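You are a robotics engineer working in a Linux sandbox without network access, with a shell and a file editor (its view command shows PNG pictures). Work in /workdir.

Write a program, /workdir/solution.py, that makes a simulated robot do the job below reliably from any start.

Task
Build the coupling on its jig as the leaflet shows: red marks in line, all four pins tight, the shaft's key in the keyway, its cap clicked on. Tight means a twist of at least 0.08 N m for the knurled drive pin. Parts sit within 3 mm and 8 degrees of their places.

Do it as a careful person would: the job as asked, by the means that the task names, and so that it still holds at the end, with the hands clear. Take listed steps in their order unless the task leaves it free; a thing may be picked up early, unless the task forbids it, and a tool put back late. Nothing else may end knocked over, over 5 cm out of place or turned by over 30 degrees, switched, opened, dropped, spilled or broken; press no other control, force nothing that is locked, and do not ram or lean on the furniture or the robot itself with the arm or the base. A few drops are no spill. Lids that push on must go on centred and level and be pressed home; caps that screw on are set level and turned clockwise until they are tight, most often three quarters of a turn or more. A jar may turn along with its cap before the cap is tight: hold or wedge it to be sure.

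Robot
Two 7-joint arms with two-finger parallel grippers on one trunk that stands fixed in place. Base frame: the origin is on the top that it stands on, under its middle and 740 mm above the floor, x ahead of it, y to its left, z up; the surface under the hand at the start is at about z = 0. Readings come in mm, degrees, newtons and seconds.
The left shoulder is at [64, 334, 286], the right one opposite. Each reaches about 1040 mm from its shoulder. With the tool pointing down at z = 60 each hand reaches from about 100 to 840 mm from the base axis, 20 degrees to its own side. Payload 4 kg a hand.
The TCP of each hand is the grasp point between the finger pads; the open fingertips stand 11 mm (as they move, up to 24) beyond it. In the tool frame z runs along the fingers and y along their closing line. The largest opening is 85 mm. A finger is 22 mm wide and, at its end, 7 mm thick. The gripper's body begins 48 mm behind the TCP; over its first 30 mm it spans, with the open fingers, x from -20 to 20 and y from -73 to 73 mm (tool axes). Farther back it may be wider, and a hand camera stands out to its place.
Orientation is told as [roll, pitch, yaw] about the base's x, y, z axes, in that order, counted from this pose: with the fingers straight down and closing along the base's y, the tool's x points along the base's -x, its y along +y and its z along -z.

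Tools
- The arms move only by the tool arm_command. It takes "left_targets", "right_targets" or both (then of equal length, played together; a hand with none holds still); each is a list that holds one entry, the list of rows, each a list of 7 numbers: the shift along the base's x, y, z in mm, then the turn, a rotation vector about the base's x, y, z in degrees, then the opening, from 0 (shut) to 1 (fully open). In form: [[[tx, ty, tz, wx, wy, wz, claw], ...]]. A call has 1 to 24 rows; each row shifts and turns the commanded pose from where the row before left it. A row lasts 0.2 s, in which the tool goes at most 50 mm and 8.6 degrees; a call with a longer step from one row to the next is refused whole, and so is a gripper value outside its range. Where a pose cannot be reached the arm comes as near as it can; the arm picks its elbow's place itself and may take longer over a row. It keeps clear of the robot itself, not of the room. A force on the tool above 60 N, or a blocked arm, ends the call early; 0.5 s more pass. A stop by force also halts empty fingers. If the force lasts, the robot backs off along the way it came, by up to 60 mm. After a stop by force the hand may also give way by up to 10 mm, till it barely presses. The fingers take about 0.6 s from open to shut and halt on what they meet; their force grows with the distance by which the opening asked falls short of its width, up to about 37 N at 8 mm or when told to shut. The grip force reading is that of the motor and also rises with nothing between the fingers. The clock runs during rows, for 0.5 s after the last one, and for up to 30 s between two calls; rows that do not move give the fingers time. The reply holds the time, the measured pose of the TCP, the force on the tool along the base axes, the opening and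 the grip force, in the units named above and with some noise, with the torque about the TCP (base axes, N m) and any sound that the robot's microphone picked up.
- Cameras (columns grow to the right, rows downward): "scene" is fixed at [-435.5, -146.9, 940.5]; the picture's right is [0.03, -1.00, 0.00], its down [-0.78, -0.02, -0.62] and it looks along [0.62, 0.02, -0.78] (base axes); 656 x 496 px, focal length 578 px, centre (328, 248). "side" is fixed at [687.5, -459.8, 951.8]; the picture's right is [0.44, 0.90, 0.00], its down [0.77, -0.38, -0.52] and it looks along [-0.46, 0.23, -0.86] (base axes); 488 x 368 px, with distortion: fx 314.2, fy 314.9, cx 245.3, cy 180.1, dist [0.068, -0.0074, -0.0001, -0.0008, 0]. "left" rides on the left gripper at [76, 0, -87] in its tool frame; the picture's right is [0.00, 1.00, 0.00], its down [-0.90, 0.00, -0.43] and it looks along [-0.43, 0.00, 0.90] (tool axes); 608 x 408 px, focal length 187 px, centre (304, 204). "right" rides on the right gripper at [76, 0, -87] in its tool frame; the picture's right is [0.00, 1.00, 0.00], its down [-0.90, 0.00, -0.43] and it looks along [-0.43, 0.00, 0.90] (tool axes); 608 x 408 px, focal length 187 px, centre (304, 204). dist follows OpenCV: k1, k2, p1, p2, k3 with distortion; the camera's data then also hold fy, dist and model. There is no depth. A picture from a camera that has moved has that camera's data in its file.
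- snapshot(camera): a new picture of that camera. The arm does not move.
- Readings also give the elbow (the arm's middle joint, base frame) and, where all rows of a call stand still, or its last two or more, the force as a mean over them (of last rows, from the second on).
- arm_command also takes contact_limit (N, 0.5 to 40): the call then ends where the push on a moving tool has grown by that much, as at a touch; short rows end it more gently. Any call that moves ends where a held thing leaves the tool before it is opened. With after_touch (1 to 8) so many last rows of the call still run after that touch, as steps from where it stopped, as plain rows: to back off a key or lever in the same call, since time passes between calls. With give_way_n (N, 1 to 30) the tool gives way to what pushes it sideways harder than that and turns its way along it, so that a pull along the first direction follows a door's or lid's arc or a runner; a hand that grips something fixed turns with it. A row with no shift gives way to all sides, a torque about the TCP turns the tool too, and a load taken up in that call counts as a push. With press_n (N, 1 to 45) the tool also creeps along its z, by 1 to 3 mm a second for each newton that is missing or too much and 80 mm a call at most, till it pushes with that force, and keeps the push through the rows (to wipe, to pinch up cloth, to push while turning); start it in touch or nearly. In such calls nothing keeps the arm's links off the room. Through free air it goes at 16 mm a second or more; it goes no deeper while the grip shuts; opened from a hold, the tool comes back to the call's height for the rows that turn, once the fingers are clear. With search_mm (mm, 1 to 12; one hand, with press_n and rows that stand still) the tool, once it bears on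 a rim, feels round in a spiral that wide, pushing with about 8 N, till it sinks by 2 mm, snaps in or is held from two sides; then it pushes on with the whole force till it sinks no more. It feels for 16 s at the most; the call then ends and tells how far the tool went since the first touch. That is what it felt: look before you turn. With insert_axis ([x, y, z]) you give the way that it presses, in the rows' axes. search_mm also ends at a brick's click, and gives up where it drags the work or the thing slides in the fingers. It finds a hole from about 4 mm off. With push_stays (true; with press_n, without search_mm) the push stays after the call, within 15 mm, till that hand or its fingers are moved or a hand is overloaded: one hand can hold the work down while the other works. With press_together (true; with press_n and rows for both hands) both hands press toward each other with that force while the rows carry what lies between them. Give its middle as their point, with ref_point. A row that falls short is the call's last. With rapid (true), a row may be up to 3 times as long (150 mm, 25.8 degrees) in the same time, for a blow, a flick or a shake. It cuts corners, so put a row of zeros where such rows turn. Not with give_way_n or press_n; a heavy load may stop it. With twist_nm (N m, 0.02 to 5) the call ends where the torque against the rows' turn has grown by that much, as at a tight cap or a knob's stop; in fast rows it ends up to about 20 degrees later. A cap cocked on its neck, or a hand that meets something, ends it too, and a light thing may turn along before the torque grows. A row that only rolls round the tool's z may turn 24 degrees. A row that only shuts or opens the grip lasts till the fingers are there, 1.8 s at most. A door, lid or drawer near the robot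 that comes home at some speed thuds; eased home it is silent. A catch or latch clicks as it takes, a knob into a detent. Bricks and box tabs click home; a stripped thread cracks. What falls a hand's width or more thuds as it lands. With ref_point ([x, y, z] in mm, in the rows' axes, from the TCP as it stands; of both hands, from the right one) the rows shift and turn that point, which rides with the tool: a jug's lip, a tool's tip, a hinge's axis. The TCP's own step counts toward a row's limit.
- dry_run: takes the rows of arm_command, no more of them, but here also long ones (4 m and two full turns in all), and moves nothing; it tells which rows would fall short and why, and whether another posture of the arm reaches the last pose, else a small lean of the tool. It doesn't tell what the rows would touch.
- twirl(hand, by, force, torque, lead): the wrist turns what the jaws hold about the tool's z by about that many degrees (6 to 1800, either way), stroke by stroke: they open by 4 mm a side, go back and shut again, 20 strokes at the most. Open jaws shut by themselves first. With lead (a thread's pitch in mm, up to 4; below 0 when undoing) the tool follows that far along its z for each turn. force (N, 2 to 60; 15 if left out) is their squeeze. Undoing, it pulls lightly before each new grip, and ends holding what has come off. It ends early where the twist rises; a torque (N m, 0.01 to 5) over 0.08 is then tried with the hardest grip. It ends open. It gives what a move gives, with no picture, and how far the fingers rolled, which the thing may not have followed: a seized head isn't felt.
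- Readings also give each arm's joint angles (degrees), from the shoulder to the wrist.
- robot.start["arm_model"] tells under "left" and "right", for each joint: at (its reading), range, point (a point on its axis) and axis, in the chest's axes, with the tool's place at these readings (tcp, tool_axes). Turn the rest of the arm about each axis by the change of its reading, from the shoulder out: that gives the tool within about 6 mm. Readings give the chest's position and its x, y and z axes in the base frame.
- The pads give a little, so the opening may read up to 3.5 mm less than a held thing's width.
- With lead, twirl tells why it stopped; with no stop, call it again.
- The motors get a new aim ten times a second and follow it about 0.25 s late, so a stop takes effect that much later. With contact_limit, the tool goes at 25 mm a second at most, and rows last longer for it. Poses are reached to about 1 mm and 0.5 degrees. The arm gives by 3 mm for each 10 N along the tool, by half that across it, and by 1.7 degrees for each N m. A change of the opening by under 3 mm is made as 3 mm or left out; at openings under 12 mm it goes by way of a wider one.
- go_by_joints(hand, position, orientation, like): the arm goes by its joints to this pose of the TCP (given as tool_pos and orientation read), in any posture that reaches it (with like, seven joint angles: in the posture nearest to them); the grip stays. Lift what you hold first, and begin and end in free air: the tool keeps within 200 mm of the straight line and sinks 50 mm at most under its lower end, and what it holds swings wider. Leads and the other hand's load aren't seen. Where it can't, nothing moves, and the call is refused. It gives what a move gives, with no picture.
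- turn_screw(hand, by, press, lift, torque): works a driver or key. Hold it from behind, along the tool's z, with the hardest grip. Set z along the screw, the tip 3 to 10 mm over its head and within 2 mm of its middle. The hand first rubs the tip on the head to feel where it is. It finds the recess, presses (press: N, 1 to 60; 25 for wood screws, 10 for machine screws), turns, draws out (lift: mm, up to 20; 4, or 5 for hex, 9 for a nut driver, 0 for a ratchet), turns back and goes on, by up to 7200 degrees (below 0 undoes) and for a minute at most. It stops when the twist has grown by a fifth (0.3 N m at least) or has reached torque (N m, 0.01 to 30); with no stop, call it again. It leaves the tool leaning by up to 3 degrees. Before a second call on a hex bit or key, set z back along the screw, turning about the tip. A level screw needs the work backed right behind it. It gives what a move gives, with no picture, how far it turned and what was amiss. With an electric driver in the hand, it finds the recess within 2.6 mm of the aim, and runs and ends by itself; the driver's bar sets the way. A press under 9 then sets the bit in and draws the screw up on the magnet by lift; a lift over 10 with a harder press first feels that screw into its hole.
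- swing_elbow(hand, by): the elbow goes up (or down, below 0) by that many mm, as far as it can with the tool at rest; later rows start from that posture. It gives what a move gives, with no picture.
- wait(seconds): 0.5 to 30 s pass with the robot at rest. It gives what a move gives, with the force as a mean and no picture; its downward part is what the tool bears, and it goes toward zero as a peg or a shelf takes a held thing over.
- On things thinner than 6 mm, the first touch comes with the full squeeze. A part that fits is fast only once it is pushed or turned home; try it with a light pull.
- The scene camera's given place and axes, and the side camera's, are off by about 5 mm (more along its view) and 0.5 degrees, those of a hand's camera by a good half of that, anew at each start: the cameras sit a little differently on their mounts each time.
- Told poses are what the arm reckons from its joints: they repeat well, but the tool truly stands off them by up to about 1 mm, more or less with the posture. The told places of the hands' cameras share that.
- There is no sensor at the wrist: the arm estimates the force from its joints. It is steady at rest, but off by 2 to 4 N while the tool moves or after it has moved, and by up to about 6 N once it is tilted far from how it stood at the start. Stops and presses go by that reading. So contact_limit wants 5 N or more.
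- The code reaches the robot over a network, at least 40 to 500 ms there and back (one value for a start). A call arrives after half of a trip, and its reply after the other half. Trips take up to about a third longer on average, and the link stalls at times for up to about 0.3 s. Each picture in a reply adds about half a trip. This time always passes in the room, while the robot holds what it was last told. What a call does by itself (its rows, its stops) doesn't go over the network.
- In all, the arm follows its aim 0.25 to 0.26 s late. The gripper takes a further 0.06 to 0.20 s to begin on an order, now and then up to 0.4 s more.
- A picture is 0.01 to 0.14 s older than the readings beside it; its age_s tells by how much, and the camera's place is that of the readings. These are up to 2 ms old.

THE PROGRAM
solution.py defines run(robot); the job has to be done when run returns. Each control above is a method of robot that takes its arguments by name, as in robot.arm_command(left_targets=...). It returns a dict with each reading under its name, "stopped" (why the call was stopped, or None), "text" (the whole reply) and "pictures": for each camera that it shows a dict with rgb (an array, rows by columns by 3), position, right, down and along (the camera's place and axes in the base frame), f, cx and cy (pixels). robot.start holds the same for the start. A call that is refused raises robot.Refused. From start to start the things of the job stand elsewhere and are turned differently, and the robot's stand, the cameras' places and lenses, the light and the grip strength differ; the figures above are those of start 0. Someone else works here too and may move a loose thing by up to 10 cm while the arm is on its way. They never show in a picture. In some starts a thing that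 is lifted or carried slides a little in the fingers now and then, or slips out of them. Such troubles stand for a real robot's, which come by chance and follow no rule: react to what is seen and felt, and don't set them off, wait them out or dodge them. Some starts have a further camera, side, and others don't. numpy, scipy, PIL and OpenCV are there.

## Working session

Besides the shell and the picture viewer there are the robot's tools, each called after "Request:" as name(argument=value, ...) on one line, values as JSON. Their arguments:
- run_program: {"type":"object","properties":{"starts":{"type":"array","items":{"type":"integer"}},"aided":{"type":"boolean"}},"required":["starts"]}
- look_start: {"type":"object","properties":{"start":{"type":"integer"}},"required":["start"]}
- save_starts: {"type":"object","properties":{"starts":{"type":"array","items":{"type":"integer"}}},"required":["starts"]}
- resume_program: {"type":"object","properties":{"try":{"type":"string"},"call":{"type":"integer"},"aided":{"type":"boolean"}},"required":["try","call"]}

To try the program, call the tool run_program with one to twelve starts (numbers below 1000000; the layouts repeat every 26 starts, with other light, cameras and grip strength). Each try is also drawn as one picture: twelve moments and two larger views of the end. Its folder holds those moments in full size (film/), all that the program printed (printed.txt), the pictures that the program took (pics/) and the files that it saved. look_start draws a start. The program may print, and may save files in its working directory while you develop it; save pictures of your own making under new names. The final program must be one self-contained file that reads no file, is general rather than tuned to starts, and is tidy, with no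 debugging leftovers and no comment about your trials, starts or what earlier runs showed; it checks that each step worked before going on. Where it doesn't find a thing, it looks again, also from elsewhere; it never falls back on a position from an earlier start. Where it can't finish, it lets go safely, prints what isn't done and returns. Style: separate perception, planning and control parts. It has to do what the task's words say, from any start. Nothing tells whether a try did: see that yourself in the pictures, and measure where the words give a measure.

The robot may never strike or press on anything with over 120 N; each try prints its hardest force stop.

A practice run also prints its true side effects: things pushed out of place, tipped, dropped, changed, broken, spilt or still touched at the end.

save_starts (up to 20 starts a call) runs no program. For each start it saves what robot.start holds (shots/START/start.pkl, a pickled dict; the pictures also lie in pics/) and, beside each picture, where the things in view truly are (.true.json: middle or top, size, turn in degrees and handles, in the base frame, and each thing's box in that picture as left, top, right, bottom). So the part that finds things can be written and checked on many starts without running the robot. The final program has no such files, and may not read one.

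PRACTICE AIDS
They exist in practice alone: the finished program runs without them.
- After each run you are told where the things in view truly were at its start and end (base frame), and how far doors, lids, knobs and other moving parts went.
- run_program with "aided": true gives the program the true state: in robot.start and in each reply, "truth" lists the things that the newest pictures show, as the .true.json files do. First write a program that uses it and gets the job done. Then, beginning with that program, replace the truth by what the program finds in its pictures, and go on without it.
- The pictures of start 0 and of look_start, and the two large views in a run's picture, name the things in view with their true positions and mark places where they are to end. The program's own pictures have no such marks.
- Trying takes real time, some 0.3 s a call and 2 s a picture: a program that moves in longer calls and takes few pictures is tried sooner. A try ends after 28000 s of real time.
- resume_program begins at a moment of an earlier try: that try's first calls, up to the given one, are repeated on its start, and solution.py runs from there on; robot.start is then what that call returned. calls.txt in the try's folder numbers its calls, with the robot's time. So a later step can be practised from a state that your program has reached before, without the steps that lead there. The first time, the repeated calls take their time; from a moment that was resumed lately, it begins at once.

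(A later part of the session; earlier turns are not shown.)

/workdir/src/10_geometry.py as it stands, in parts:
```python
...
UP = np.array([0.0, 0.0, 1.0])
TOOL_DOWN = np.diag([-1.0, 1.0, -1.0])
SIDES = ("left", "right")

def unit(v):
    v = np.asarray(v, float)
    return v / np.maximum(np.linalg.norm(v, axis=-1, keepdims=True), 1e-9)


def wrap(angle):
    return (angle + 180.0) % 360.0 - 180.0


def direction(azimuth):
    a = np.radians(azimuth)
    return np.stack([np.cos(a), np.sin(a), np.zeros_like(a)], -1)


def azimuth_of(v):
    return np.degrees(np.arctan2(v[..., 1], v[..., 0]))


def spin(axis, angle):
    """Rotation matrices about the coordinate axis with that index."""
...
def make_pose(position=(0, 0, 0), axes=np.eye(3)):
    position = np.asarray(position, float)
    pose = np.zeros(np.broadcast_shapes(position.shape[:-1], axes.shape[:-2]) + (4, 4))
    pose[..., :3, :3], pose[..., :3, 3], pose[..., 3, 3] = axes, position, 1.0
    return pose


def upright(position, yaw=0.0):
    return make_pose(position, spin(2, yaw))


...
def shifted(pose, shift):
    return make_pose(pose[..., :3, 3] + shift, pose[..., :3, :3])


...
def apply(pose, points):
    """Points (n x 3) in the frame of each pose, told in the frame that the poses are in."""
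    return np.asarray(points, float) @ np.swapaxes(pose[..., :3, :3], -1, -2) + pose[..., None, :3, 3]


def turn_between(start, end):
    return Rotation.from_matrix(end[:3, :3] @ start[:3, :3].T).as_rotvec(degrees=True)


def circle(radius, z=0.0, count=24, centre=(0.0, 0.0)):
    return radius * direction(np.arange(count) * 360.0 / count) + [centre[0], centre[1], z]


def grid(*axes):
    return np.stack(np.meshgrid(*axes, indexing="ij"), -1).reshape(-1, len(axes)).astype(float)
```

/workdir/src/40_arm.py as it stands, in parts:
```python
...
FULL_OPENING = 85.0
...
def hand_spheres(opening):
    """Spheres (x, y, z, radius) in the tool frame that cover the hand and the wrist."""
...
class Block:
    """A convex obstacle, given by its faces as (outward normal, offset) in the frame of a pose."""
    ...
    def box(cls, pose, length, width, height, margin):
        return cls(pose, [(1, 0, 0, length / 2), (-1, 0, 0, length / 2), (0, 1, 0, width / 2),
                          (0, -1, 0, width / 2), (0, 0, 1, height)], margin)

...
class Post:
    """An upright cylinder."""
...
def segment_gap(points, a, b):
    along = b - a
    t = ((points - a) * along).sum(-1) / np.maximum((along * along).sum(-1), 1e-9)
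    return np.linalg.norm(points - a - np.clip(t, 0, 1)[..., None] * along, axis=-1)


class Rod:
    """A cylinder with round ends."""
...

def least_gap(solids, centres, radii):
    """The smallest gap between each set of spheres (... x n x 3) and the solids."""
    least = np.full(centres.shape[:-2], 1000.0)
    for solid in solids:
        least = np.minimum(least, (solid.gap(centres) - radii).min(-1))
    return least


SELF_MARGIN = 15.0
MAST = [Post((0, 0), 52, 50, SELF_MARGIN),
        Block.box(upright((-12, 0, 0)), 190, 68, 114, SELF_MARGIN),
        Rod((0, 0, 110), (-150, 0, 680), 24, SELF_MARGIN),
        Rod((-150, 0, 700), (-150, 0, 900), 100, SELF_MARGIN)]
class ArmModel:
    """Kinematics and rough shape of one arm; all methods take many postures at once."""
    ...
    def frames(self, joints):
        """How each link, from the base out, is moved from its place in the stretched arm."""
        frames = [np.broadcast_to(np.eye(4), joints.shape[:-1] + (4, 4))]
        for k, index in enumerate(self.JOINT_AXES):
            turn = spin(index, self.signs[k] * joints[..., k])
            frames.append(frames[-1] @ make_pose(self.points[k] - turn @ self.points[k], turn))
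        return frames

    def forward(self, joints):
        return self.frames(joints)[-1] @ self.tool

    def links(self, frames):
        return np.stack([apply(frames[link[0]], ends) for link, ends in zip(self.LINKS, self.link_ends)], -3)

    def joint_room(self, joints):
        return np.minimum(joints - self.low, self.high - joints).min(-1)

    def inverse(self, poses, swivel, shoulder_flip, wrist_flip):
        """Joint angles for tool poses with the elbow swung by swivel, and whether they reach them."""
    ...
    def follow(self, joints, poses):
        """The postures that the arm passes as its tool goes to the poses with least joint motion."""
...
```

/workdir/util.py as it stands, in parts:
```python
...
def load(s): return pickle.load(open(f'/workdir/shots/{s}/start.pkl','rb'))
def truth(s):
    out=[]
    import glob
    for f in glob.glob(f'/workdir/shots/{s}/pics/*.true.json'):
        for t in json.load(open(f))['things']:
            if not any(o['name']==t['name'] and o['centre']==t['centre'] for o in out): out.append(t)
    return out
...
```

View /workdir/tmp/a.png

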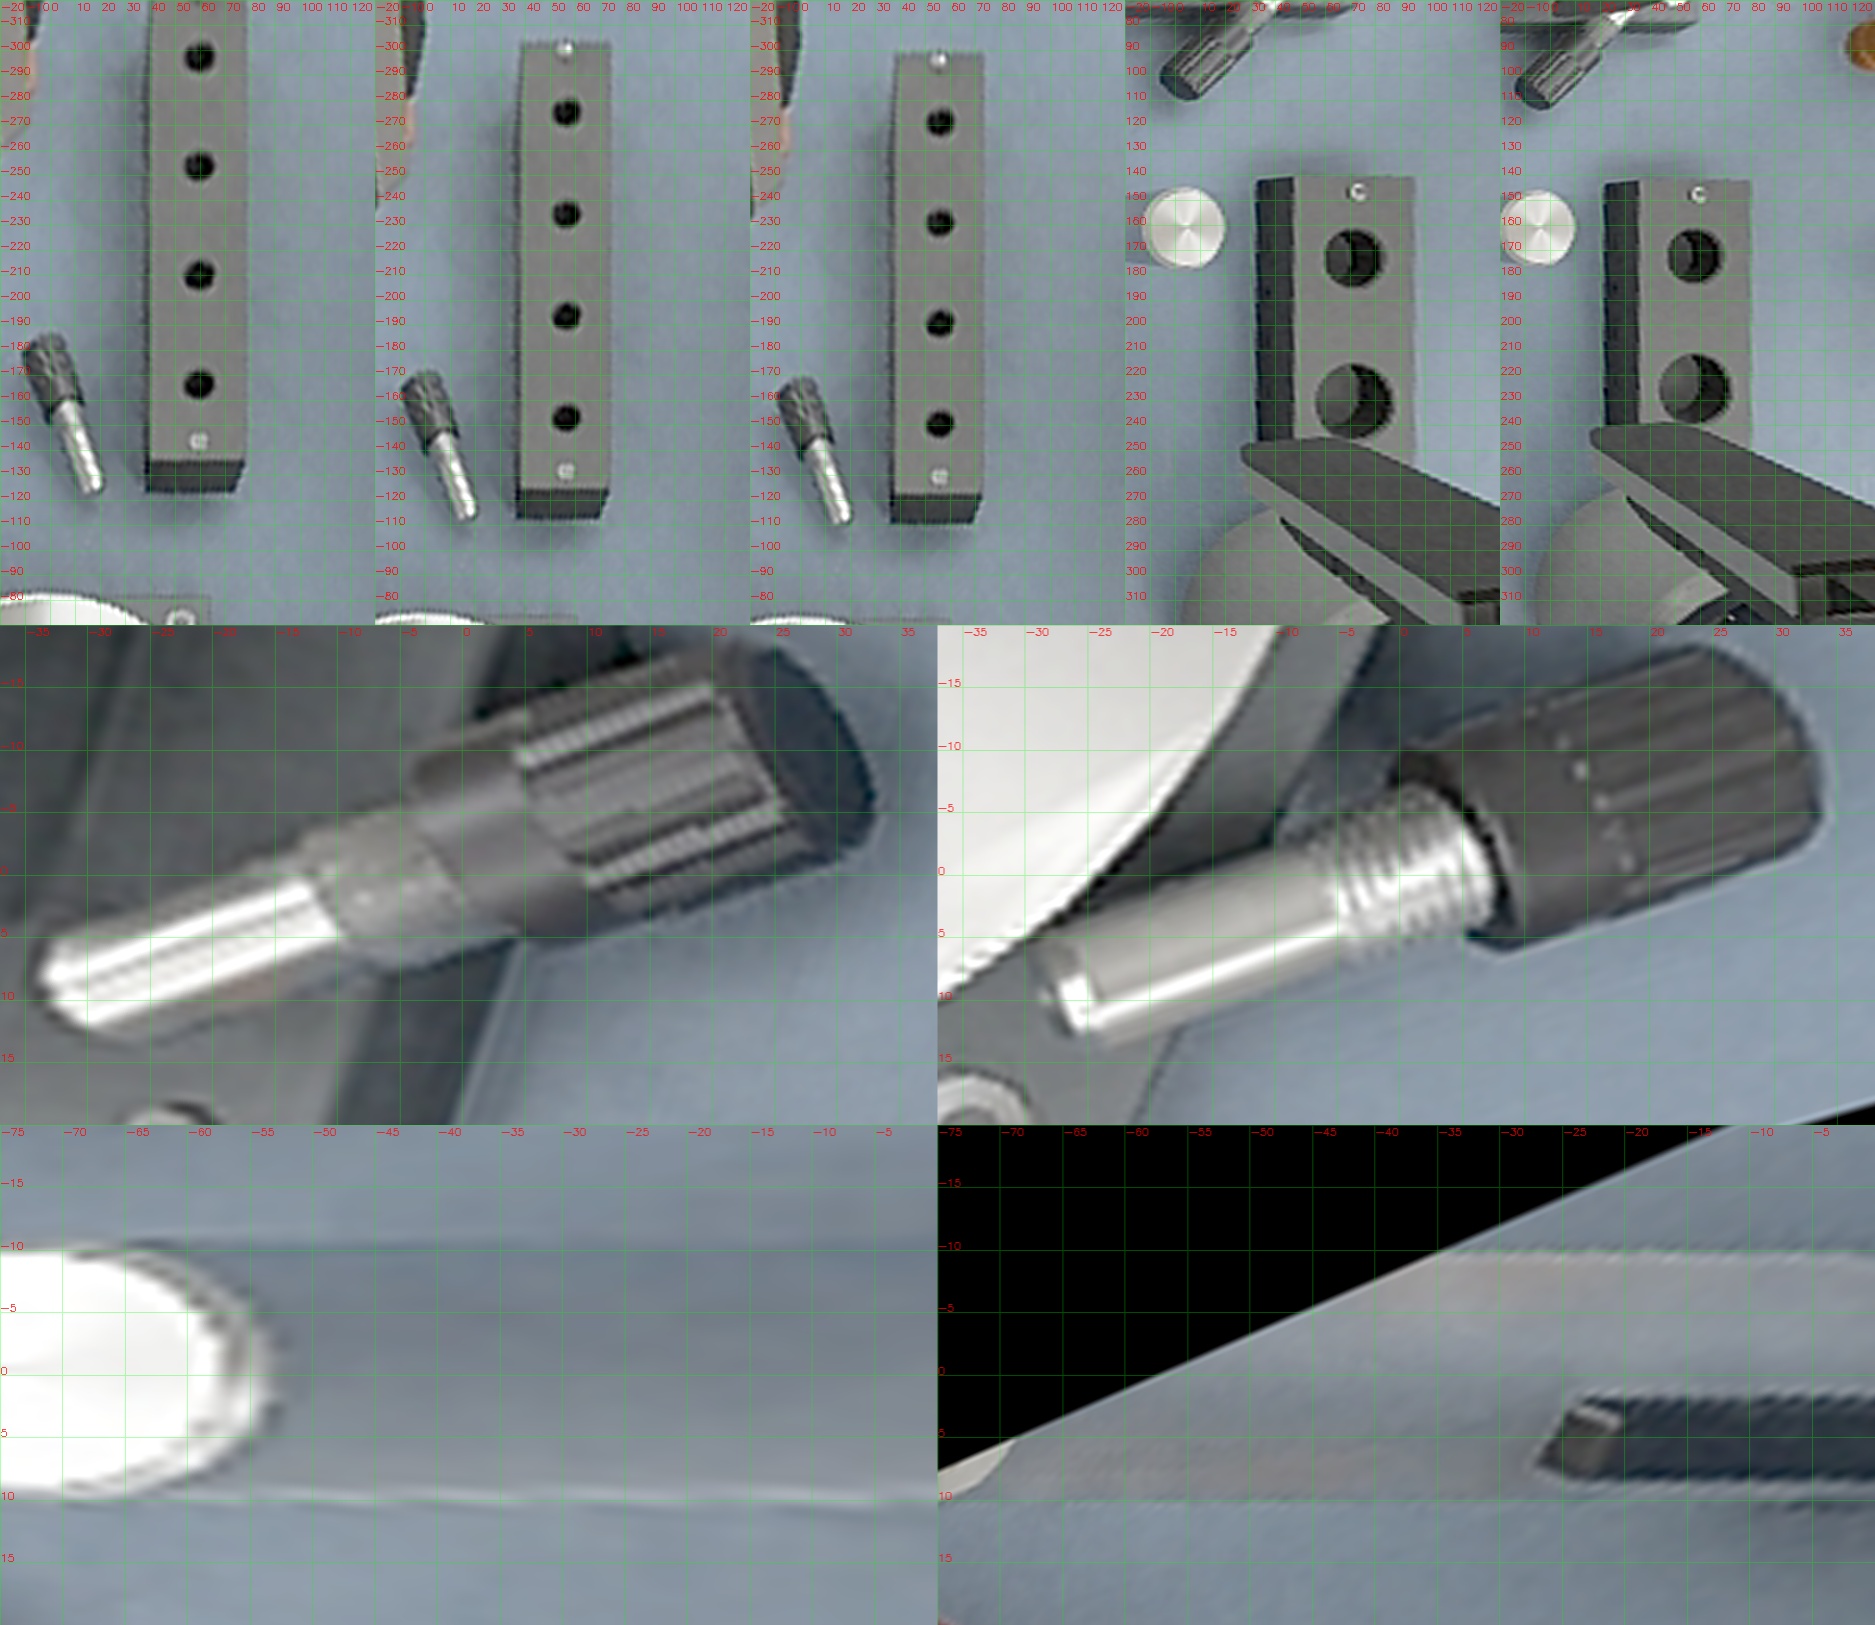

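```bash
cd /workdir/src && cat > 20_things.py <<'E'

# ======================================================================================
# The work station and the parts
# ======================================================================================

# The jig's frame: origin on the bench under the fixed flange, x toward its red mark.
JIG_TOP = 62.3
FLANGE_RADIUS = 60.0
FLANGE_PLATE = 12.0
HUB_RADIUS = 21.0
HOLES = 44.0 * direction(np.array([45.0, 135.0, 225.0, 315.0]))
JIG_PLATE = (0.0, 0.0, 124.0, 156.0, 10.0)  # middle x and y, then the size along x, y and z
RACKS = ((55.0, 210.0, 36.0, 176.0, 26.0), (56.0, -201.0, 44.0, 120.0, 15.0))
LEAFLET = (420.0, 193.0, 265.0)  # its frame has x toward the reader

E
cat > 30_vision.py <<'E'

# ======================================================================================
# Perception
# ======================================================================================

def ramp(values, zero, one):
    return np.clip((values - zero) / (one - zero), 0.0, 1.0)


def sample(image, pixels):
    pixels = np.asarray(pixels, np.float32)
    return cv2.remap(image, pixels[..., 0], pixels[..., 1], cv2.INTER_LINEAR, borderMode=cv2.BORDER_CONSTANT)


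class View:
    """One picture with its camera, what the robot hides of it, and its colours by class."""

    def __init__(self, name, picture, robot_spheres):
        self.name = name
        self.told = make_pose(picture["position"], unit([picture[k] for k in ("right", "down", "along")]).T)
        self.pose = self.told
        self.lens = np.array([[picture["f"], 0, picture["cx"] - 0.5],
                              [0, picture.get("fy", picture["f"]), picture["cy"] - 0.5], [0, 0, 1]])
        rgb = np.ascontiguousarray(picture["rgb"][..., :3])
        if "dist" in picture:
            rgb = cv2.undistort(rgb, self.lens, np.array(picture["dist"], float))
        self.rgb = cv2.GaussianBlur(rgb.astype(np.float32), (0, 0), 0.6)
        self.size = rgb.shape[1::-1]
        self.visible = np.ones(rgb.shape[:2], np.float32)
        self.hide_spheres(robot_spheres)
        self.colours = self._classify()

    def project(self, points, pose=None):
        pose = self.pose if pose is None else pose
        local = (points - pose[:3, 3]) @ pose[:3, :3] @ self.lens.T
        return local[..., :2] / np.maximum(local[..., 2:], 1.0)

    def rays(self, stride):
        columns, rows = np.meshgrid(*[np.arange(0, n, stride) + (stride - 1) / 2 for n in self.size])
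        pixels = np.stack([columns, rows, np.ones_like(rows)], -1)
        return unit(pixels @ np.linalg.inv(self.lens).T @ self.pose[:3, :3].T).astype(np.float32)

    def hide_spheres(self, spheres):
        toward = spheres[:, :3] - self.pose[:3, 3]
        distance = np.linalg.norm(toward, axis=1)
        radius = spheres[:, 3] + 2.0 + 0.008 * distance
        outside = distance > radius + 20.0
        edge = np.sqrt(1.0 - (radius[outside] / distance[outside]) ** 2)
        hidden = (self.rays(4) @ unit(toward[outside]).T.astype(np.float32) > edge).any(-1)
        self.visible *= cv2.resize((~hidden).astype(np.float32), self.size) > 0.7

    def hide_hull(self, corners):
        """Marks what a convex body with these corners covers."""
        pairs = np.array(list(itertools.combinations(corners, 2)))
        points = np.concatenate([pairs[:, 0] + t * (pairs[:, 1] - pairs[:, 0]) for t in np.linspace(0, 1, 9)])
        points = points[(points - self.pose[:3, 3]) @ self.pose[:3, 2] > 20.0]
        if len(points) > 2:
            cv2.fillConvexPoly(self.visible, cv2.convexHull(np.round(self.project(points)).astype(np.int32)), 0.0)

    def _classify(self):
        """Soft colour classes, taken relative to the blue bench so that the light drops out."""
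        log = np.log(self.rgb + 6.0)
        blue, light = log[..., 2] - log[..., 0], log.mean(-1)
        likely = (light > np.log(60.0)) & (log[..., 2] - log[..., 1] > 0.06) & (self.visible > 0)
        if likely.sum() < 500:
            likely = self.visible >= 0
        level = np.percentile(blue[likely], 80)
        for _ in range(3):
            level = np.median(blue[likely & (np.abs(blue - level) < 0.07)])
        log = log - np.median(log[likely & (np.abs(blue - level) < 0.07)], axis=0)
        warm, red, light = log[..., 0] - log[..., 2], log[..., 0] - log[..., 1], log.mean(-1)
        bench = ramp(warm, 0.21, 0.11) * ramp(red, -0.22, -0.12) * ramp(light, -1.15, -0.85) * ramp(light, 0.6, 0.4)
        plain = (1.0 - bench) * ramp(warm, 0.85, 0.6)
        pure_red = ramp(red - 0.62 * warm, -0.03, 0.1)
        return {"bench": bench,
                "dark": plain * ramp(light, 0.0, -0.35),
                "black": plain * ramp(light, -0.25, -0.6),
                "pale": plain * ramp(light, -0.5, -0.15),
                "orange": ramp(warm, 0.6, 1.0) * (1.0 - pure_red),
                "red": ramp(red, 0.4, 0.7) * pure_red}


class TopView:
    """Several pictures fused into maps of a part of the bench, one for each height and colour."""

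    def __init__(self, views, centre, half_size, step):
        self.views, self.step = views, step
        self.count = (2 * np.asarray(half_size, float) / step * np.ones(2)).astype(int) + 1
        self.corner = np.asarray(centre[:2], float) - (self.count - 1) / 2 * step
        self.cells = np.dstack([*np.meshgrid(*[c + step * np.arange(n) for c, n in zip(self.corner, self.count)]),
                                np.zeros(self.count[::-1])])
        self.weights = [view.visible * cv2.resize(np.maximum(-view.rays(8)[..., 2], 0.0) ** 4, view.size)
                        for view in views]
        self.layers = {}

    def layer(self, height, colour):
        """How much each cell shows that colour ("not ..." turns it round); 0 where nothing sees it."""
        if (height, colour) not in self.layers:
            total, seen = 0.0, 1e-4
            for view, weight in zip(self.views, self.weights):
                shade = view.colours[colour.removeprefix("not ")]
                shade = 1.0 - shade if colour.startswith("not ") else shade
                plane = np.array([[self.step, 0, 0], [0, self.step, 0], [*self.corner, height] - view.pose[:3, 3]])
                both = cv2.warpPerspective(np.dstack([shade * weight, weight]).astype(np.float32),
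                                           view.lens @ view.pose[:3, :3].T @ plane.T, tuple(self.count),
                                           flags=cv2.INTER_LINEAR | cv2.WARP_INVERSE_MAP)
                sharpness = (view.lens[0, 0] / max(view.pose[2, 3] - height, 60.0)) ** 2
                total, seen = total + sharpness * both[..., 0], seen + sharpness * both[..., 1]
            self.layers[height, colour] = (total / seen).astype(np.float32)
        return self.layers[height, colour]

    def match(self, pattern, yaws=(0.0,)):
        """Best score and yaw in each cell for a pattern: groups of (points, colour, weight)."""
        pad = int(max(np.linalg.norm(points[:, :2], axis=1).max() for points, _, _ in pattern) / self.step) + 2
        padded = {(z, colour): np.pad(self.layer(z, colour), pad)
                  for points, colour, _ in pattern for z in set(points[:, 2])}
        columns, rows = self.count
        best, best_yaw = np.zeros((rows, columns), np.float32), np.zeros((rows, columns))
        for yaw in yaws:
            score = np.ones((rows, columns), np.float32)
            for points, colour, weight in pattern:
                offsets = np.round((points @ spin(2, yaw).T)[:, :2] / self.step).astype(int) + pad
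                share = sum(padded[z, colour][j:j + rows, i:i + columns] for (i, j), z in zip(offsets, points[:, 2]))
                score *= (share / len(points)) ** weight
            best_yaw[score > best] = yaw
            best = np.maximum(best, score)
        return best, best_yaw

    def peak(self, score, yaw):
        """The best cell of a match, as (score, place, yaw)."""
        smooth = cv2.GaussianBlur(score, (0, 0), 1.0)
        index = np.unravel_index(np.argmax((smooth + score) * (score > 0)), score.shape)
        return float(score[index]), self.cells[index].copy(), float(yaw[index])


def search(views, pattern, centre, half_size, steps):
    """Coarse to fine search for one turnable thing; steps are (mm, degrees). Gives score and pose."""
    yaw, spread = 0.0, 180.0
    for step, yaw_step in steps:
        top = TopView(views, centre, half_size, step)
        score, centre, yaw = top.peak(*top.match(pattern, yaw + np.arange(-spread, spread, yaw_step)))
        half_size, spread = 3 * step + max(np.abs(p[:, :2]).max() for p, _, _ in pattern), 1.5 * yaw_step
    return score, upright(centre, yaw)


def box_top(box, inset):
    x, y, length, width, height = box
    return grid(x + np.array([-1, 1]) * (length / 2 - inset), y + np.linspace(-1, 1, 6) * (width / 2 - inset), [height])


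def box_surroundings(box, distance):
    x, y, length, width, _ = box
    ends = grid([x], y + np.array([-1, 1]) * (width / 2 + distance), [0])
    return np.vstack([ends, grid(x + np.array([-1, 1]) * (length / 2 + distance),
                                 y + np.linspace(-0.5, 0.5, 4) * width, [0])])


def find_jig(views):
    """The fixed flange on its dark plate between the two racks."""
    pattern = [(np.vstack([circle(53, JIG_TOP, 16), circle(23, JIG_TOP, 6)]), "pale", 1.0),
               (circle(72, JIG_TOP, 16), "not pale", 1.0),
               (box_top(JIG_PLATE, 8), "not bench", 0.5),
               (np.vstack([box_top(rack, 8) for rack in RACKS]), "dark", 1.0),
               (np.vstack([box_surroundings(box, 14) for box in (JIG_PLATE, *RACKS)]), "bench", 1.0)]
    return search(views, pattern, (300, 0), (650, 800), [(8, 4), (2, 1)])


def leaflet_face(across, rise):
    _, depth, height = LEAFLET
    points = grid([0], across, rise)
    points[:, 0] = depth / 2 - points[:, 2] * depth / height
    return points


def find_leaflet(views, jig):
    """The white card that leans back from the jig."""
    half, depth = LEAFLET[0] / 2, LEAFLET[1]
    across = np.linspace(8 - half, half - 8, 9)
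    pattern = [(leaflet_face(across, [8]), "pale", 1.0),
               (leaflet_face([8 - half, half - 8], [8, 40, 80, 130]), "pale", 1.0),
               (leaflet_face(across, [130, 250]), "pale", 0.5),
               (grid([depth / 2 + 10], across, [0]), "bench", 1.0),
               (leaflet_face([-10 - half, half + 10], [0, 8, 40]), "bench", 1.0)]
    return search(views, pattern, apply(jig, [(-280, 0, 0)])[0], 560, [(6, 3), (2, 1)])


def find_back_wall(views, jig):
    """How far behind the jig the bench ends."""
    top = TopView(views, apply(jig, [(-300, 0, 0)])[0], 800, 6)
    behind = -(top.cells - jig[:3, 3]) @ jig[:3, 0]
    beside = np.abs((top.cells - jig[:3, 3]) @ jig[:3, 1])
    cells = behind[(top.layer(0.0, "bench") > 0.4) & (beside < 600) & (behind > 0)]
    counts, edges = np.histogram(cells, np.arange(0, 900, 12))
    return float(edges[np.argmax(counts < 8)])

E
cd /workdir; cat >> util.py <<'E'
import os
STARTS=[s for s in range(26) if os.path.exists(f'/workdir/shots/{s}/start.pkl')]
E
cat > tmp/t2.py <<'E'
import sys; sys.path.insert(0,'/workdir')
from util import *
import time
exec(''.join(open(f'src/{f}').read() for f in ('10_geometry.py','20_things.py','30_vision.py','40_arm.py')))
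np.set_printoptions(precision=1,suppress=True)
def spheres(d):
    out=[]
    for side in SIDES:
        m=ArmModel(d,side);q=np.array(d[side+'_joint angles']);fr=m.frames(q)
        for (a,b),r in zip(m.links(fr),m.link_radii):
            out+=[[*(a+(b-a)*t),r] for t in np.linspace(0,1,7)]
        H=hand_spheres(85);out+=np.c_[apply(m.forward(q),H[:,:3]),H[:,3]].tolist()
    out+=[[*(MAST[2].a+(MAST[2].b-MAST[2].a)*t),24] for t in np.linspace(0,1,25)]
    return np.array(out)
res={}
for s in STARTS:
    d=load(s);t=time.time();V=[View(c,p,spheres(d)) for c,p in d['pictures'].items()]
    out=[]
    for W in (V,[v for v in V if v.name!='side']):
        sc,J=find_jig(W);sl,Lf=find_leaflet(W,J);w=find_back_wall(W,J)
        L=[t for t in truth(s) if t['name']=='leaflet'][0]
        out+=['| %.2f'%sc,J[:2,3],'%.0f'%azimuth_of(J[:3,0]),'L %.2f'%sl,Lf[:2,3]-L['centre'][:2],'%.0f'%wrap(azimuth_of(Lf[:3,0])+90-L['yaw']),'wall',w]
        res.setdefault(s,(J,Lf))
    B=[(t['name'][-4:],apply(np.linalg.inv(J),[t['centre']])[0][:2].round()) for t in truth(s) if t['name'] in('buffer box','coupling carton','leaflet')]
    print(s,*out,*B,'%.1f'%(time.time()-t))
pickle.dump(res,open('tmp/jigs.pkl','wb'))
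E
python3 tmp/t2.py
```

```text
0 | 0.61 [ 260. -198.] -135 L 0.63 [-5. -6.] 0 wall 528.0 | 0.59 [ 260. -198.] -135 L 0.79 [ -3. -10.] -0 wall 528.0 ('flet', array([-306.,   77.])) 1.3
1 | 0.78 [192.  84.] -180 L 0.73 [-4.  7.] 2 wall 528.0 | 0.76 [192.  84.] -180 L 0.83 [-4.  5.] -0 wall 528.0 ('flet', array([-346.,  -19.])) (' box', array([-408., -456.])) 1.3
2 | 0.59 [204. 126.] -180 L 0.34 [-4. -2.] 2 wall 528.0 | 0.53 [204. 124.] -180 L 0.32 [-4. -4.] 2 wall 528.0 ('flet', array([-288.,  100.])) (' box', array([-396., -466.])) 1.2
3 | 0.64 [ 340. -262.] -136 L 0.61 [ 3.4 -1.5] 0 wall 528.0 | 0.70 [ 340. -262.] -136 L 0.67 [3.4 0.5] 0 wall 528.0 ('flet', array([-313.,   19.])) 1.2
4 | 0.66 [ 252. -224.] -180 L 0.78 [0. 1.] -0 wall 528.0 | 0.69 [ 250. -218.] -180 L 0.82 [0. 1.] -0 wall 528.0 ('flet', array([-256., -137.])) ('rton', array([-390.,  522.])) (' box', array([-400., -458.])) 1.2
5 | 0.65 [ 328. -260.] -136 L 0.46 [-0.6 -3.5] -0 wall 528.0 | 0.64 [ 328. -262.] -136 L 0.51 [-4.6  0.5] -0 wall 540.0 ('flet', array([-261.,   63.])) 1.2
6 | 0.83 [254. 278.] -180 L 0.77 [3. 1.] -0 wall 528.0 | 0.84 [254. 280.] -180 L 0.78 [3. 1.] -0 wall 528.0 ('flet', array([-249.,  111.])) 1.2
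7 | 0.62 [ 256. -216.] 179 L 0.54 [ 1.  -1.9] 2 wall 516.0 | 0.62 [ 256. -216.] 179 L 0.57 [ 1.  -3.9] 2 wall 516.0 ('flet', array([-239.,  -19.])) 1.3
8 | 0.73 [ 246. -224.] -180 L 0.77 [-7.  2.] -0 wall 528.0 | 0.74 [ 246. -224.] -180 L 0.75 [-5.  4.] -0 wall 528.0 ('flet', array([-327.,   80.])) 1.2
9 | 0.67 [ 338. -264.] -135 L 0.72 [-2. -3.] -2 wall 528.0 | 0.66 [ 338. -262.] -135 L 0.79 [-4. -3.] -0 wall 528.0 ('flet', array([-282.,   32.])) 1.3
10 | 0.64 [ 266. -188.] -135 L 0.55 [10. -7.] 0 wall 528.0 | 0.72 [ 268. -186.] -136 L 0.62 [ 3.4 -2.5] 0 wall 528.0 ('flet', array([-320.,   52.])) 1.4
11 | 0.47 [202. 234.] -178 L 0.44 [-7.2  2.8] -0 wall 564.0 | 0.32 [212. 236.] -179 L 0.42 [-5.   5.9] -0 wall 552.0 ('flet', array([-280.,   62.])) (' box', array([-396., -447.])) 1.3
12 | 0.74 [ 334. -262.] -135 L 0.59 [-1. -0.] 0 wall 528.0 | 0.74 [ 336. -262.] -135 L 0.62 [-1.  2.] 0 wall 528.0 ('flet', array([-322.,   33.])) 1.2
13 | 0.47 [ 334. -260.] -135 L 0.60 [ 3. -0.] 0 wall 528.0 | 0.41 [ 334. -260.] -135 L 0.40 [3. 4.] 2 wall 528.0 ('flet', array([-332.,   18.])) 1.2
14 | 0.10 [184. 184.] 169 L 0.60 [2.9 1.6] 2 wall 540.0 | 0.10 [182. 178.] 170 L 0.63 [3.7 2.4] 2 wall 540.0 (' box', array([-282., -519.])) ('flet', array([-278.,  -91.])) 1.2
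15 | 0.68 [ 198. -170.] 179 L 0.72 [-2.  -2.9] 0 wall 528.0 | 0.72 [ 198. -170.] 179 L 0.88 [-2.  -2.9] 0 wall 528.0 ('flet', array([-326.,   90.])) ('rton', array([-401.,  513.])) 1.2
16 | 0.60 [ 334. -268.] -135 L 0.65 [ 4. -7.] 0 wall 528.0 | 0.63 [ 334. -268.] -136 L 0.79 [ 3.4 -8.5] -0 wall 528.0 ('flet', array([-314.,   96.])) 1.2
17 | 0.60 [196. 130.] 178 L 0.58 [-7.2 -6.8] -0 wall 540.0 | 0.64 [196. 128.] 178 L 0.60 [-7.2 -6.8] -0 wall 540.0 ('flet', array([-294.,  -23.])) ('rton', array([-412.,  504.])) 1.2
18 | 0.68 [ 334. -266.] -135 L 0.81 [-6. -4.] 0 wall 528.0 | 0.29 [ 330. -266.] -134 L 0.78 [ 0.5 -6.6] -0 wall 540.0 ('flet', array([-341.,   10.])) 1.1
20 | 0.60 [248.  80.] -179 L 0.55 [-3.   0.9] 0 wall 528.0 | 0.60 [248.  80.] -179 L 0.49 [-3.   0.9] 0 wall 528.0 ('flet', array([-306.,   81.])) ('rton', array([-383.,  527.])) 1.2
21 | 0.68 [ 258. -258.] -136 L 0.63 [-2.6 -0.5] -0 wall 528.0 | 0.67 [ 258. -258.] -136 L 0.63 [-6.6  1.5] -0 wall 528.0 ('flet', array([-317.,   66.])) 1.1
22 | 0.47 [146. 178.] 179 L 0.70 [-6.   4.1] -0 wall 528.0 | 0.33 [146. 178.] -179 L 0.70 [-6.   3.9] -0 wall 540.0 (' box', array([-412., -455.])) ('flet', array([-315.,   53.])) 1.2
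23 | 0.60 [ 334. -264.] -136 L 0.61 [-3.6 -4.5] -2 wall 528.0 | 0.64 [ 336. -264.] -137 L 0.68 [-2.2 -4. ] -2 wall 528.0 ('flet', array([-290.,  -34.])) 1.1
24 | 0.72 [252. 182.] -180 L 0.57 [-2. -1.] -0 wall 540.0 | 0.76 [250. 180.] -180 L 0.78 [0. 3.] -0 wall 540.0 ('flet', array([-332.,  -21.])) (' box', array([-400., -460.])) 1.2
25 | 0.70 [ 336. -264.] -136 L 0.57 [ 6.4 -8.5] 0 wall 540.0 | 0.76 [ 334. -266.] -136 L 0.66 [ 2.4 -8.5] -0 wall 528.0 ('flet', array([-335.,   41.])) 1.2
```

```bash
cd /workdir/src && cat >> 20_things.py <<'E'
STOCK_DEPTH, STOCK_HEIGHT = 240.0, 135.0  # the strip along the back wall, where boxes stand


@dataclass(frozen=True)
class Kind:
    """A turned part. Its frame has z along its axis from the end that goes in first, x toward its key or mark."""
    name: str
    count: int
    profile: tuple  # cylinders as (radius, from z, to z)
    grip_radius: float
    grip_from: float  # how far down the fingertips reach when it is taken from above
    keyed: bool = False

    @property
    def length(self):
        return self.profile[-1][2]

    @property
    def radius(self):
        return max(radius for radius, _, _ in self.profile)


BUSH = Kind("bush", 4, ((11.0, 0.0, 24.0),), 11.0, 13.0)
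SPIGOT = Kind("spigot", 1, ((10.0, 0.0, 34.0),), 10.0, 19.0)
SPACER = Kind("spacer", 1, ((21.0, 0.0, 10.0),), 21.0, 2.0)
FLANGE = Kind("flange", 1, ((FLANGE_RADIUS, 0.0, FLANGE_PLATE), (HUB_RADIUS, FLANGE_PLATE, 30.0)), HUB_RADIUS, 15.0, True)
PIN = Kind("pin", 4, ((5.0, 0.0, 24.0), (6.0, 24.0, 36.0), (8.5, 36.0, 60.0)), 8.5, 46.0)
SHAFT = Kind("shaft", 1, ((10.0, 0.0, 76.0),), 10.0, 50.0, True)
CAP = Kind("cap", 1, ((12.5, 0.0, 18.0),), 12.5, 4.0)
KINDS = (FLANGE, SPACER, CAP, BUSH, PIN, SHAFT, SPIGOT)


@dataclass(eq=False)
class Part:
    kind: Kind
    pose: np.ndarray
    fitted: bool = False

    @property
    def middle(self):
        return self.point(self.kind.length / 2)

    @property
    def lying(self):
        return abs(self.pose[2, 2]) < 0.7

    def point(self, along):
        return self.pose[:3, 3] + along * self.pose[:3, 2]


@dataclass
class Station:
    """What is known of the bench."""
    jig: np.ndarray = None
    leaflet: np.ndarray = None
    wall: float = None
    parts: list = field(default_factory=list)

    def loose(self, kind=None):
        return [part for part in self.parts if not part.fitted and kind in (None, part.kind)]

    def leaflet_corners(self, margin):
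        width, depth, height = LEAFLET
        corners = np.vstack([grid([-depth / 2, depth / 2 + margin], [-1, 1], [0]),
                             grid([-depth / 2, margin - depth / 2], [-1, 1], [height + margin])])
        return apply(self.leaflet, corners * [1, width / 2 + margin, 1])


def lying_pose(foot, heading, rise=0.0):
    """A part on its side whose axis points to the heading, rising by that angle; its x points up."""
    return make_pose(foot, spin(2, np.asarray(heading) + 180.0) @ spin(1, rise - 90.0))

E
cat > 50_plan.py <<'E'

def part_solids(part, margin=2.0):
    if part.lying:
        return [Rod(part.point(z0 + min(r, (z1 - z0) / 2) / 2), part.point(z1 - min(r, (z1 - z0) / 2) / 2), r, margin)
                for r, z0, z1 in part.kind.profile]
    return [Post(part.middle, r, max(part.point(z0)[2], part.point(z1)[2]), margin) for r, z0, z1 in part.kind.profile]


def part_spheres(kind, in_hand):
    """Spheres in the tool frame that cover a held part."""
    spheres = []
    for radius, z0, z1 in kind.profile:
        if radius > z1 - z0:
            spheres += [(*p, 9.0) for r in (radius - 7, radius / 2) for p in circle(r, (z0 + z1) / 2, int(r / 2.5) + 3)]
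        else:
            spheres += [(0, 0, z, radius + 1) for z in np.linspace(z0 + radius / 2, z1 - radius / 2, 4)]
    spheres = np.array(spheres, float)
    return np.column_stack([apply(in_hand, spheres[:, :3]), spheres[:, 3]])


@dataclass
class Reach:
    """One way for an arm to do something: the tool poses in turn, and the posture at the first."""
    side: str
    poses: np.ndarray
    joints: np.ndarray
    cost: float
    index: int


class Planner:
    """Finds postures and paths that keep clear of the room, the parts and the robot itself."""

    POSTURES = grid([0, -20, 20, -42, 42, -65, 65], [0, 1], [0, 1])
    ROOMY = 20.0  # a gap beyond this is as good as any

    def __init__(self, start, station):
        self.station = station
        self.models = {side: ArmModel(start, side) for side in SIDES}
        self.joints = {side: np.array(start[f"{side}_joint angles"], float) for side in SIDES}
        self.rest = {}
        self.random = np.random.default_rng(0)

    # ---- obstacles

    def furniture(self):
        station = self.station
        _, depth, height = LEAFLET
        slope = unit([height, 0, depth])
        return [Block(station.leaflet, [(*slope, slope[0] * depth / 2), (-1, 0, 0, depth / 2), (0, 0, 1, height),
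                                        (0, 1, 0, LEAFLET[0] / 2), (0, -1, 0, LEAFLET[0] / 2)], 12.0),
                Block(station.jig, [(1, 0, 0, -station.wall)], 40.0),
                Block(station.jig, [(1, 0, 0, STOCK_DEPTH - station.wall), (0, 0, 1, STOCK_HEIGHT)], 10.0)]

    def bench_solids(self, without=()):
        jig = self.station.jig
        solids = [Post(jig[:3, 3], FLANGE_RADIUS, JIG_TOP, 1.0)]
        solids += [Block.box(jig @ upright((x, y, 0)), *size, 1.5) for x, y, *size in (JIG_PLATE, *RACKS)]
        return solids + [s for part in self.station.parts if part not in without for s in part_solids(part)]

    def arm_solids(self, side, joints):
        model = self.models[side]
        frames = model.frames(joints)
        rods = [Rod(a, b, r, SELF_MARGIN) for (a, b), r in zip(model.links(frames), model.link_radii)]
        wrist, palm, left, right = apply(frames[-1] @ model.tool, [(0, 0, -300), (25, 0, -130), (0, 45, -20), (0, -45, -20)])
        return rods + [Rod(wrist, palm, 55, SELF_MARGIN), Rod(palm, left, 60, SELF_MARGIN), Rod(palm, right, 60, SELF_MARGIN),
                       Rod(palm, palm, 90, SELF_MARGIN)]

    def large_solids(self, side, other_at_rest=True):
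        other = other_side(side)
        joints = self.rest[other] if other_at_rest and other in self.rest else self.joints[other]
        return self.furniture() + MAST + self.arm_solids(other, joints)

    def robot_spheres(self, openings):
        """Spheres that cover the whole robot as it stands, to tell what it hides in a picture."""
        pole = MAST[2]
        spheres = [(*p, 24) for p in np.linspace(pole.a, pole.b, 30)] + [(0, 0, 12, 52), (0, 0, 60, 45)]
        spheres += [(*p, 16) for p in grid(np.linspace(-92, 68, 9), [-19, 0, 19], [103])]
        for side, model in self.models.items():
            frames, hand = model.frames(self.joints[side]), hand_spheres(openings[side])
            spheres += [(*p, r) for ends, r in zip(model.links(frames), model.link_radii) for p in np.linspace(*ends, 8)]
            spheres += list(np.column_stack([apply(frames[-1] @ model.tool, hand[:, :3]), hand[:, 3]]))
        return np.array(spheres)

    # ---- gaps

    def hand_gap(self, poses, spheres, solids):
        centres = apply(poses, spheres[:, :3])
        return least_gap(solids, centres, spheres[:, 3])

    def limb_gap(self, side, joints, spheres, large):
        """The gap of the arm's links to large things, and of its hand to its own links."""
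        model = self.models[side]
        frames = model.frames(joints)
        ends = model.links(frames)
        shares = np.linspace(0, 1, 4)[:, None]
        centres = ends[..., 2:, None, 0, :] * (1 - shares) + ends[..., 2:, None, 1, :] * shares
        centres = centres.reshape(joints.shape[:-1] + (-1, 3))
        radii = np.repeat(model.link_radii[2:], len(shares))
        gap = np.minimum(least_gap(large, centres, radii), (centres[..., 2] - radii).min(-1) - 80.0)
        hand = apply(frames[-1] @ model.tool, spheres[:, :3])
        for k in range(4):
            own = segment_gap(hand, ends[..., k, None, 0, :], ends[..., k, None, 1, :]) - spheres[:, 3]
            gap = np.minimum(gap, own.min(-1) - model.link_radii[k] - SELF_MARGIN)
        return gap

    # ---- postures

    def reach(self, side, poses, spheres, solids, costs=0.0, limit=40):
        """Ways to pass the tool poses of each row (n x k x 4 x 4) in one posture, the best first.

        spheres holds the hand's spheres for each of the k poses."""
        model, large = self.models[side], self.large_solids(side)
        wrists = poses[..., :3, 3] - model.hand * poses[..., :3, 2]
        span = np.linalg.norm(wrists - model.shoulder, axis=-1)
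        rows = np.flatnonzero(((span > 245) & (span < model.upper + model.fore - 4)).all(-1))
        costs = np.broadcast_to(costs, len(poses))
        gap = np.full(len(rows), self.ROOMY)
        for k in reversed(range(poses.shape[1])):
            gap = np.minimum(gap, self.hand_gap(poses[rows, k], spheres[k], solids + large))
            rows, gap = rows[gap >= 0], gap[gap >= 0]
        costs = costs[rows] + 1.5 * (1 - gap / self.ROOMY) ** 4
        order = np.argsort(costs, kind="stable")
        found = []
        for first in range(0, len(order), 60):
            batch = order[first:first + 60]
            joints, cost = self._postures(side, poses[rows[batch]], spheres[-1], large)
            found += [Reach(side, poses[rows[b]], q, c + costs[b], rows[b])
                      for b, q, c in zip(batch, joints, cost) if np.isfinite(c)]
            if len(found) >= limit:
                break
        return sorted(found, key=lambda way: way.cost)

    def _postures(self, side, poses, spheres, large):
        model, count = self.models[side], len(self.POSTURES)
        options = np.tile(self.POSTURES, (len(poses), 1))
        row = np.repeat(np.arange(len(poses)), count)
        first, ok = model.inverse(poses[row, 0], *options.T)
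        cost = (options[:, 0] / 45) ** 2 + 0.5 * options[:, 1] + 0.3 * options[:, 2]
        cost += np.abs(first - self.joints[side]).max(-1) / 250
        alive = np.flatnonzero(ok)
        joints = first[alive]
        for k in range(poses.shape[1]):
            if k:
                joints, ok = model.follow(joints, poses[row[alive], k])
                alive, joints = alive[ok], joints[ok]
            room = np.minimum(model.joint_room(joints) + 4.0 * (joints[:, 3] > 130), np.abs(joints[:, 5]) - 6.0)
            room = np.minimum(room, np.minimum(joints[:, 3] - 6.0, model.joint_room(joints) * 3))
            alive, joints, room = alive[room > 6], joints[room > 6], room[room > 6]
            gap = self.limb_gap(side, joints, spheres, large)
            cost[alive] += (np.maximum(0, 1 - room / 25) ** 2 * 2 + np.maximum(0, 1 - gap / 40) ** 2 * 2) / poses.shape[1]
            alive, joints = alive[gap >= 0], joints[gap >= 0]
        total = np.full(len(row), np.inf)
        total[alive] = cost[alive]
        best = total.reshape(-1, count).argmin(-1) + count * np.arange(len(poses))
        return first[best], total[best]

    def choose_rest(self):
        """For each arm a folded posture that points away from the work."""
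        for side, model in self.models.items():
            options = grid(np.arange(-170, 171, 10), [-15, 0, 15], [100, 125])
            zero = np.zeros(len(options))
            bend = np.minimum(180 - options[:, 1] - options[:, 2], 100)
            joints = np.column_stack([options[:, 0], options[:, 1], zero, options[:, 2], zero, bend, zero]) * model.signs
            spheres, large = hand_spheres(FULL_OPENING), self.furniture() + MAST
            tool = model.forward(joints)
            gap = np.minimum(self.limb_gap(side, joints, spheres, large), self.hand_gap(tool, spheres, large))
            away = np.linalg.norm(tool[:, :2, 3] - self.station.jig[:2, 3], axis=1)
            away += 0.5 * np.linalg.norm(tool[:, :2, 3] - self.models[other_side(side)].base[:2], axis=1)
            self.rest[side] = joints[np.argmax(away + 4 * options[:, 1] + 20 * np.minimum(gap, 25))]

    # ---- paths

    def path(self, side, goal, spheres, solids, caution=0.0):
        """Postures that lead from the present one to the goal in straight joint moves, or None."""
        model, start = self.models[side], self.joints[side]
        large = self.large_solids(side, other_at_rest=False)
        everything = solids + large + [FLOOR]

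        def gaps(joints):
            tool = model.forward(joints)
            gap = np.minimum(self.hand_gap(tool, spheres, everything), self.limb_gap(side, joints, spheres, large))
            return np.where(tool[..., 2, 2] < -0.05, gap, -1.0), tool[..., :3, 3]

        end_gaps, end_places = gaps(np.array([start, goal]))

        def clear(a, b):
            a, b = np.broadcast_arrays(a, b)
            ok = np.ones(len(a), bool)
            steps = int(np.abs((b - a) * [1, 1, 1, 1, 0.6, 0.6, 0.3]).max(initial=0) / 1.5) + 2
            for shares in (np.linspace(0, 1, 7), np.linspace(0, 1, 21), np.linspace(0, 1, steps)):
                gap, place = gaps(a[ok, None] + shares[:, None] * (b - a)[ok, None])
                away = np.linalg.norm(place[..., None, :] - end_places, axis=-1)
                wanted = np.minimum(self.ROOMY + caution, (np.minimum(end_gaps, 10.0) - 3.0 + 0.12 * away).min(-1))
                ok[ok] = (gap >= wanted).all(-1)
            return ok

        if clear(start[None], goal)[0]:
            return self._in_short_legs(model, [start, goal])
        for spread in (12.0, 25.0, 45.0):
            shares = self.random.choice([0.0, 0.25, 0.5, 0.75, 1.0], (120, 1))
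            vias = start + shares * (goal - start) + self.random.normal(0, spread, (120, 7)) * [1, 0.7, 0.7, 0.7, 0.5, 0.7, 0.5]
            vias = np.vstack([vias, self._raised(model, start), self._raised(model, goal)])
            vias = vias[(model.joint_room(vias) > 6) & (np.abs(vias[:, 5]) > 12) & (vias[:, 3] > 15)]
            outward, inward = vias[clear(start[None], vias)], vias[clear(vias, goal[None])]
            pairs = np.array([(a, b) for a in outward for b in inward]).reshape(-1, 2, 7)
            legs = np.concatenate([np.broadcast_to(start, (len(pairs), 1, 7)), pairs, np.broadcast_to(goal, (len(pairs), 1, 7))], 1)
            places = model.forward(legs)[..., :3, 3]
            length = (np.abs(np.diff(legs, axis=1)).max(-1) + 0.2 * np.linalg.norm(np.diff(places, axis=1), axis=-1)).sum(-1)
            order = np.argsort(length)[:600]
            for first in range(0, len(order), 40):
                batch = order[first:first + 40]
                ok = clear(pairs[batch, 0], pairs[batch, 1])
                if ok.any():
                    return self._in_short_legs(model, legs[batch[ok][0]])
        return None

    @staticmethod
    def _raised(model, joints):
        pose, raised = model.forward(joints), []
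        for height in range(50, 301, 50):
            joints, ok = model.follow(joints, shifted(pose, height * UP))
            raised += [joints] if ok else []
        return np.reshape(raised, (-1, 7))

    @classmethod
    def _in_short_legs(cls, model, postures):
        """Splits legs until each keeps near its chord, as go_by_joints demands."""
        legs = []
        for a, b in zip(postures, postures[1:]):
            places = model.forward(np.linspace(a, b, 13))[:, :3, 3]
            sink = places[[0, -1], 2].min() - places[:, 2].min()
            if sink > 25 or segment_gap(places, places[0], places[-1]).max() > 110:
                legs += cls._in_short_legs(model, [a, (a + b) / 2, b])
            elif np.abs(b - a).max() > 0.2:
                legs.append(b)
        return legs

E
python3 - <<'E'
import re
s=open('/workdir/src/40_arm.py').read()
old=s[s.index('def least_gap'):s.index('SELF_MARGIN = ')]
new='''def least_gap(solids, centres, radii, cap=40.0):
    """The smallest gap, up to the cap, between each set of spheres (... x n x 3) and the solids."""
    least = np.full(centres.shape[:-2], cap)
    middle = centres.mean(-2)
    extent = (np.linalg.norm(centres - middle[..., None, :], axis=-1) + radii).max(-1)
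    for solid in solids:
        near = solid.gap(middle) - extent < least
        if near.any():
            least[near] = np.minimum(least[near], (solid.gap(centres[near]) - radii).min(-1))
    return least


FLOOR = Block(np.eye(4), [(0, 0, 1, 0)], 0.5)
'''
s=s.replace(old,new)
open('/workdir/src/40_arm.py','w').write(s)
s=open('/workdir/src/10_geometry.py').read()
s=s.replace('def unit(v):','''def other_side(side):
    return SIDES[side == SIDES[0]]


def unit(v):''')
open('/workdir/src/10_geometry.py','w').write(s)
E
cat > 60_control.py <<'E'

# ======================================================================================
# Control
# ======================================================================================

class Trouble(Exception):
    """A step did not go as planned; the job looks again and retries it."""


class Arms:
    """Moves the arms, keeps their last readings and takes pictures."""

    def __init__(self, robot, planner):
        self.robot, self.planner = robot, planner
        self.reading = robot.start
        self.opening = {side: FULL_OPENING for side in SIDES}
        self.load = {side: np.zeros((0, 4)) for side in SIDES}
        self.camera_fix = {side: np.eye(4) for side in SIDES}

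    def call(self, control, **arguments):
        self.reading = getattr(self.robot, control)(**arguments)
        for side in SIDES:
            self.planner.joints[side] = np.array(self.reading[f"{side}_joint angles"], float)
        return self.reading

    def pose(self, side):
        axes = Rotation.from_euler("xyz", self.reading[f"{side}_orientation"], degrees=True).as_matrix()
        return make_pose(self.reading[f"{side}_tool_pos"], axes @ TOOL_DOWN)

    def width(self, side):
        return self.reading[f"{side}_grip_width"]

    def force(self, side):
        return np.array(self.reading[f"{side}_wrist_force"], float)

    def view_of(self, camera, picture):
        view = View(camera, picture, self.planner.robot_spheres({side: self.width(side) for side in SIDES}))
        self.correct(view)
        if self.planner.station.leaflet is not None:
            view.hide_hull(self.planner.station.leaflet_corners(6.0))
        return view

    def correct(self, view):
        view.pose = view.told @ self.camera_fix.get(view.name, np.eye(4))

    def look(self, camera):
        return self.view_of(camera, self.robot.snapshot(camera=camera)["pictures"][camera])

    def rows(self, side, steps, **options):
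        claw = self.opening[side] / FULL_OPENING
        rows = [[*map(float, step), claw] for step in steps]
        for first in range(0, len(rows), 24):
            self.call("arm_command", **{f"{side}_targets": [rows[first:first + 24]]}, **options)
            if self.reading["stopped"]:
                break
        return self.reading["stopped"]

    def move(self, side, target, speed=100.0, **options):
        """A straight move that starts and ends gently; tells why it was stopped, if it was."""
        pose = self.pose(side)
        step = np.concatenate([target[:3, 3] - pose[:3, 3], turn_between(pose, target)])
        count = int(max(np.linalg.norm(step[:3]) / (0.2 * speed), np.linalg.norm(step[3:]) / 5.0)) + 2
        shares = np.linspace(0, 1, count + 1)
        shares = np.diff(shares - 0.5 * np.sin(2 * np.pi * shares) / (2 * np.pi))
        return self.rows(side, [*(shares[:, None] * step), np.zeros(6)], **options)

    def set_opening(self, side, opening):
        self.opening[side] = float(np.clip(opening, 0.0, FULL_OPENING))
        return self.rows(side, np.zeros((2, 6)))

    def spheres(self, side):
        return np.vstack([hand_spheres(self.width(side)), self.load[side]])

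    def travel(self, side, goal, without=()):
        """Takes the arm through free air to a posture, the other arm having made room."""
        other = other_side(side)
        if np.abs(self.planner.joints[other] - self.planner.rest[other]).max() > 20.0:
            self.travel_alone(other, self.planner.rest[other])
        self.travel_alone(side, goal, without)

    def travel_alone(self, side, goal, without=()):
        model = self.planner.models[side]
        for caution in (0.0, 10.0, 18.0):
            path = self.planner.path(side, goal, self.spheres(side), self.planner.bench_solids(without), caution)
            if path is None:
                break
            try:
                for joints in path:
                    pose = model.forward(joints)
                    angles = Rotation.from_matrix(pose[:3, :3] @ TOOL_DOWN).as_euler("xyz", degrees=True)
                    self.call("go_by_joints", hand=side, position=pose[:3, 3].tolist(), orientation=angles.tolist(),
                              like=joints.tolist())
                    if self.reading["stopped"]:
                        raise Trouble(f"the {side} arm was stopped on its way: {self.reading['stopped']}")
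                return
            except self.robot.Refused:
                continue
        raise Trouble(f"no clear way for the {side} arm")

E
```

```text
(no output)
```

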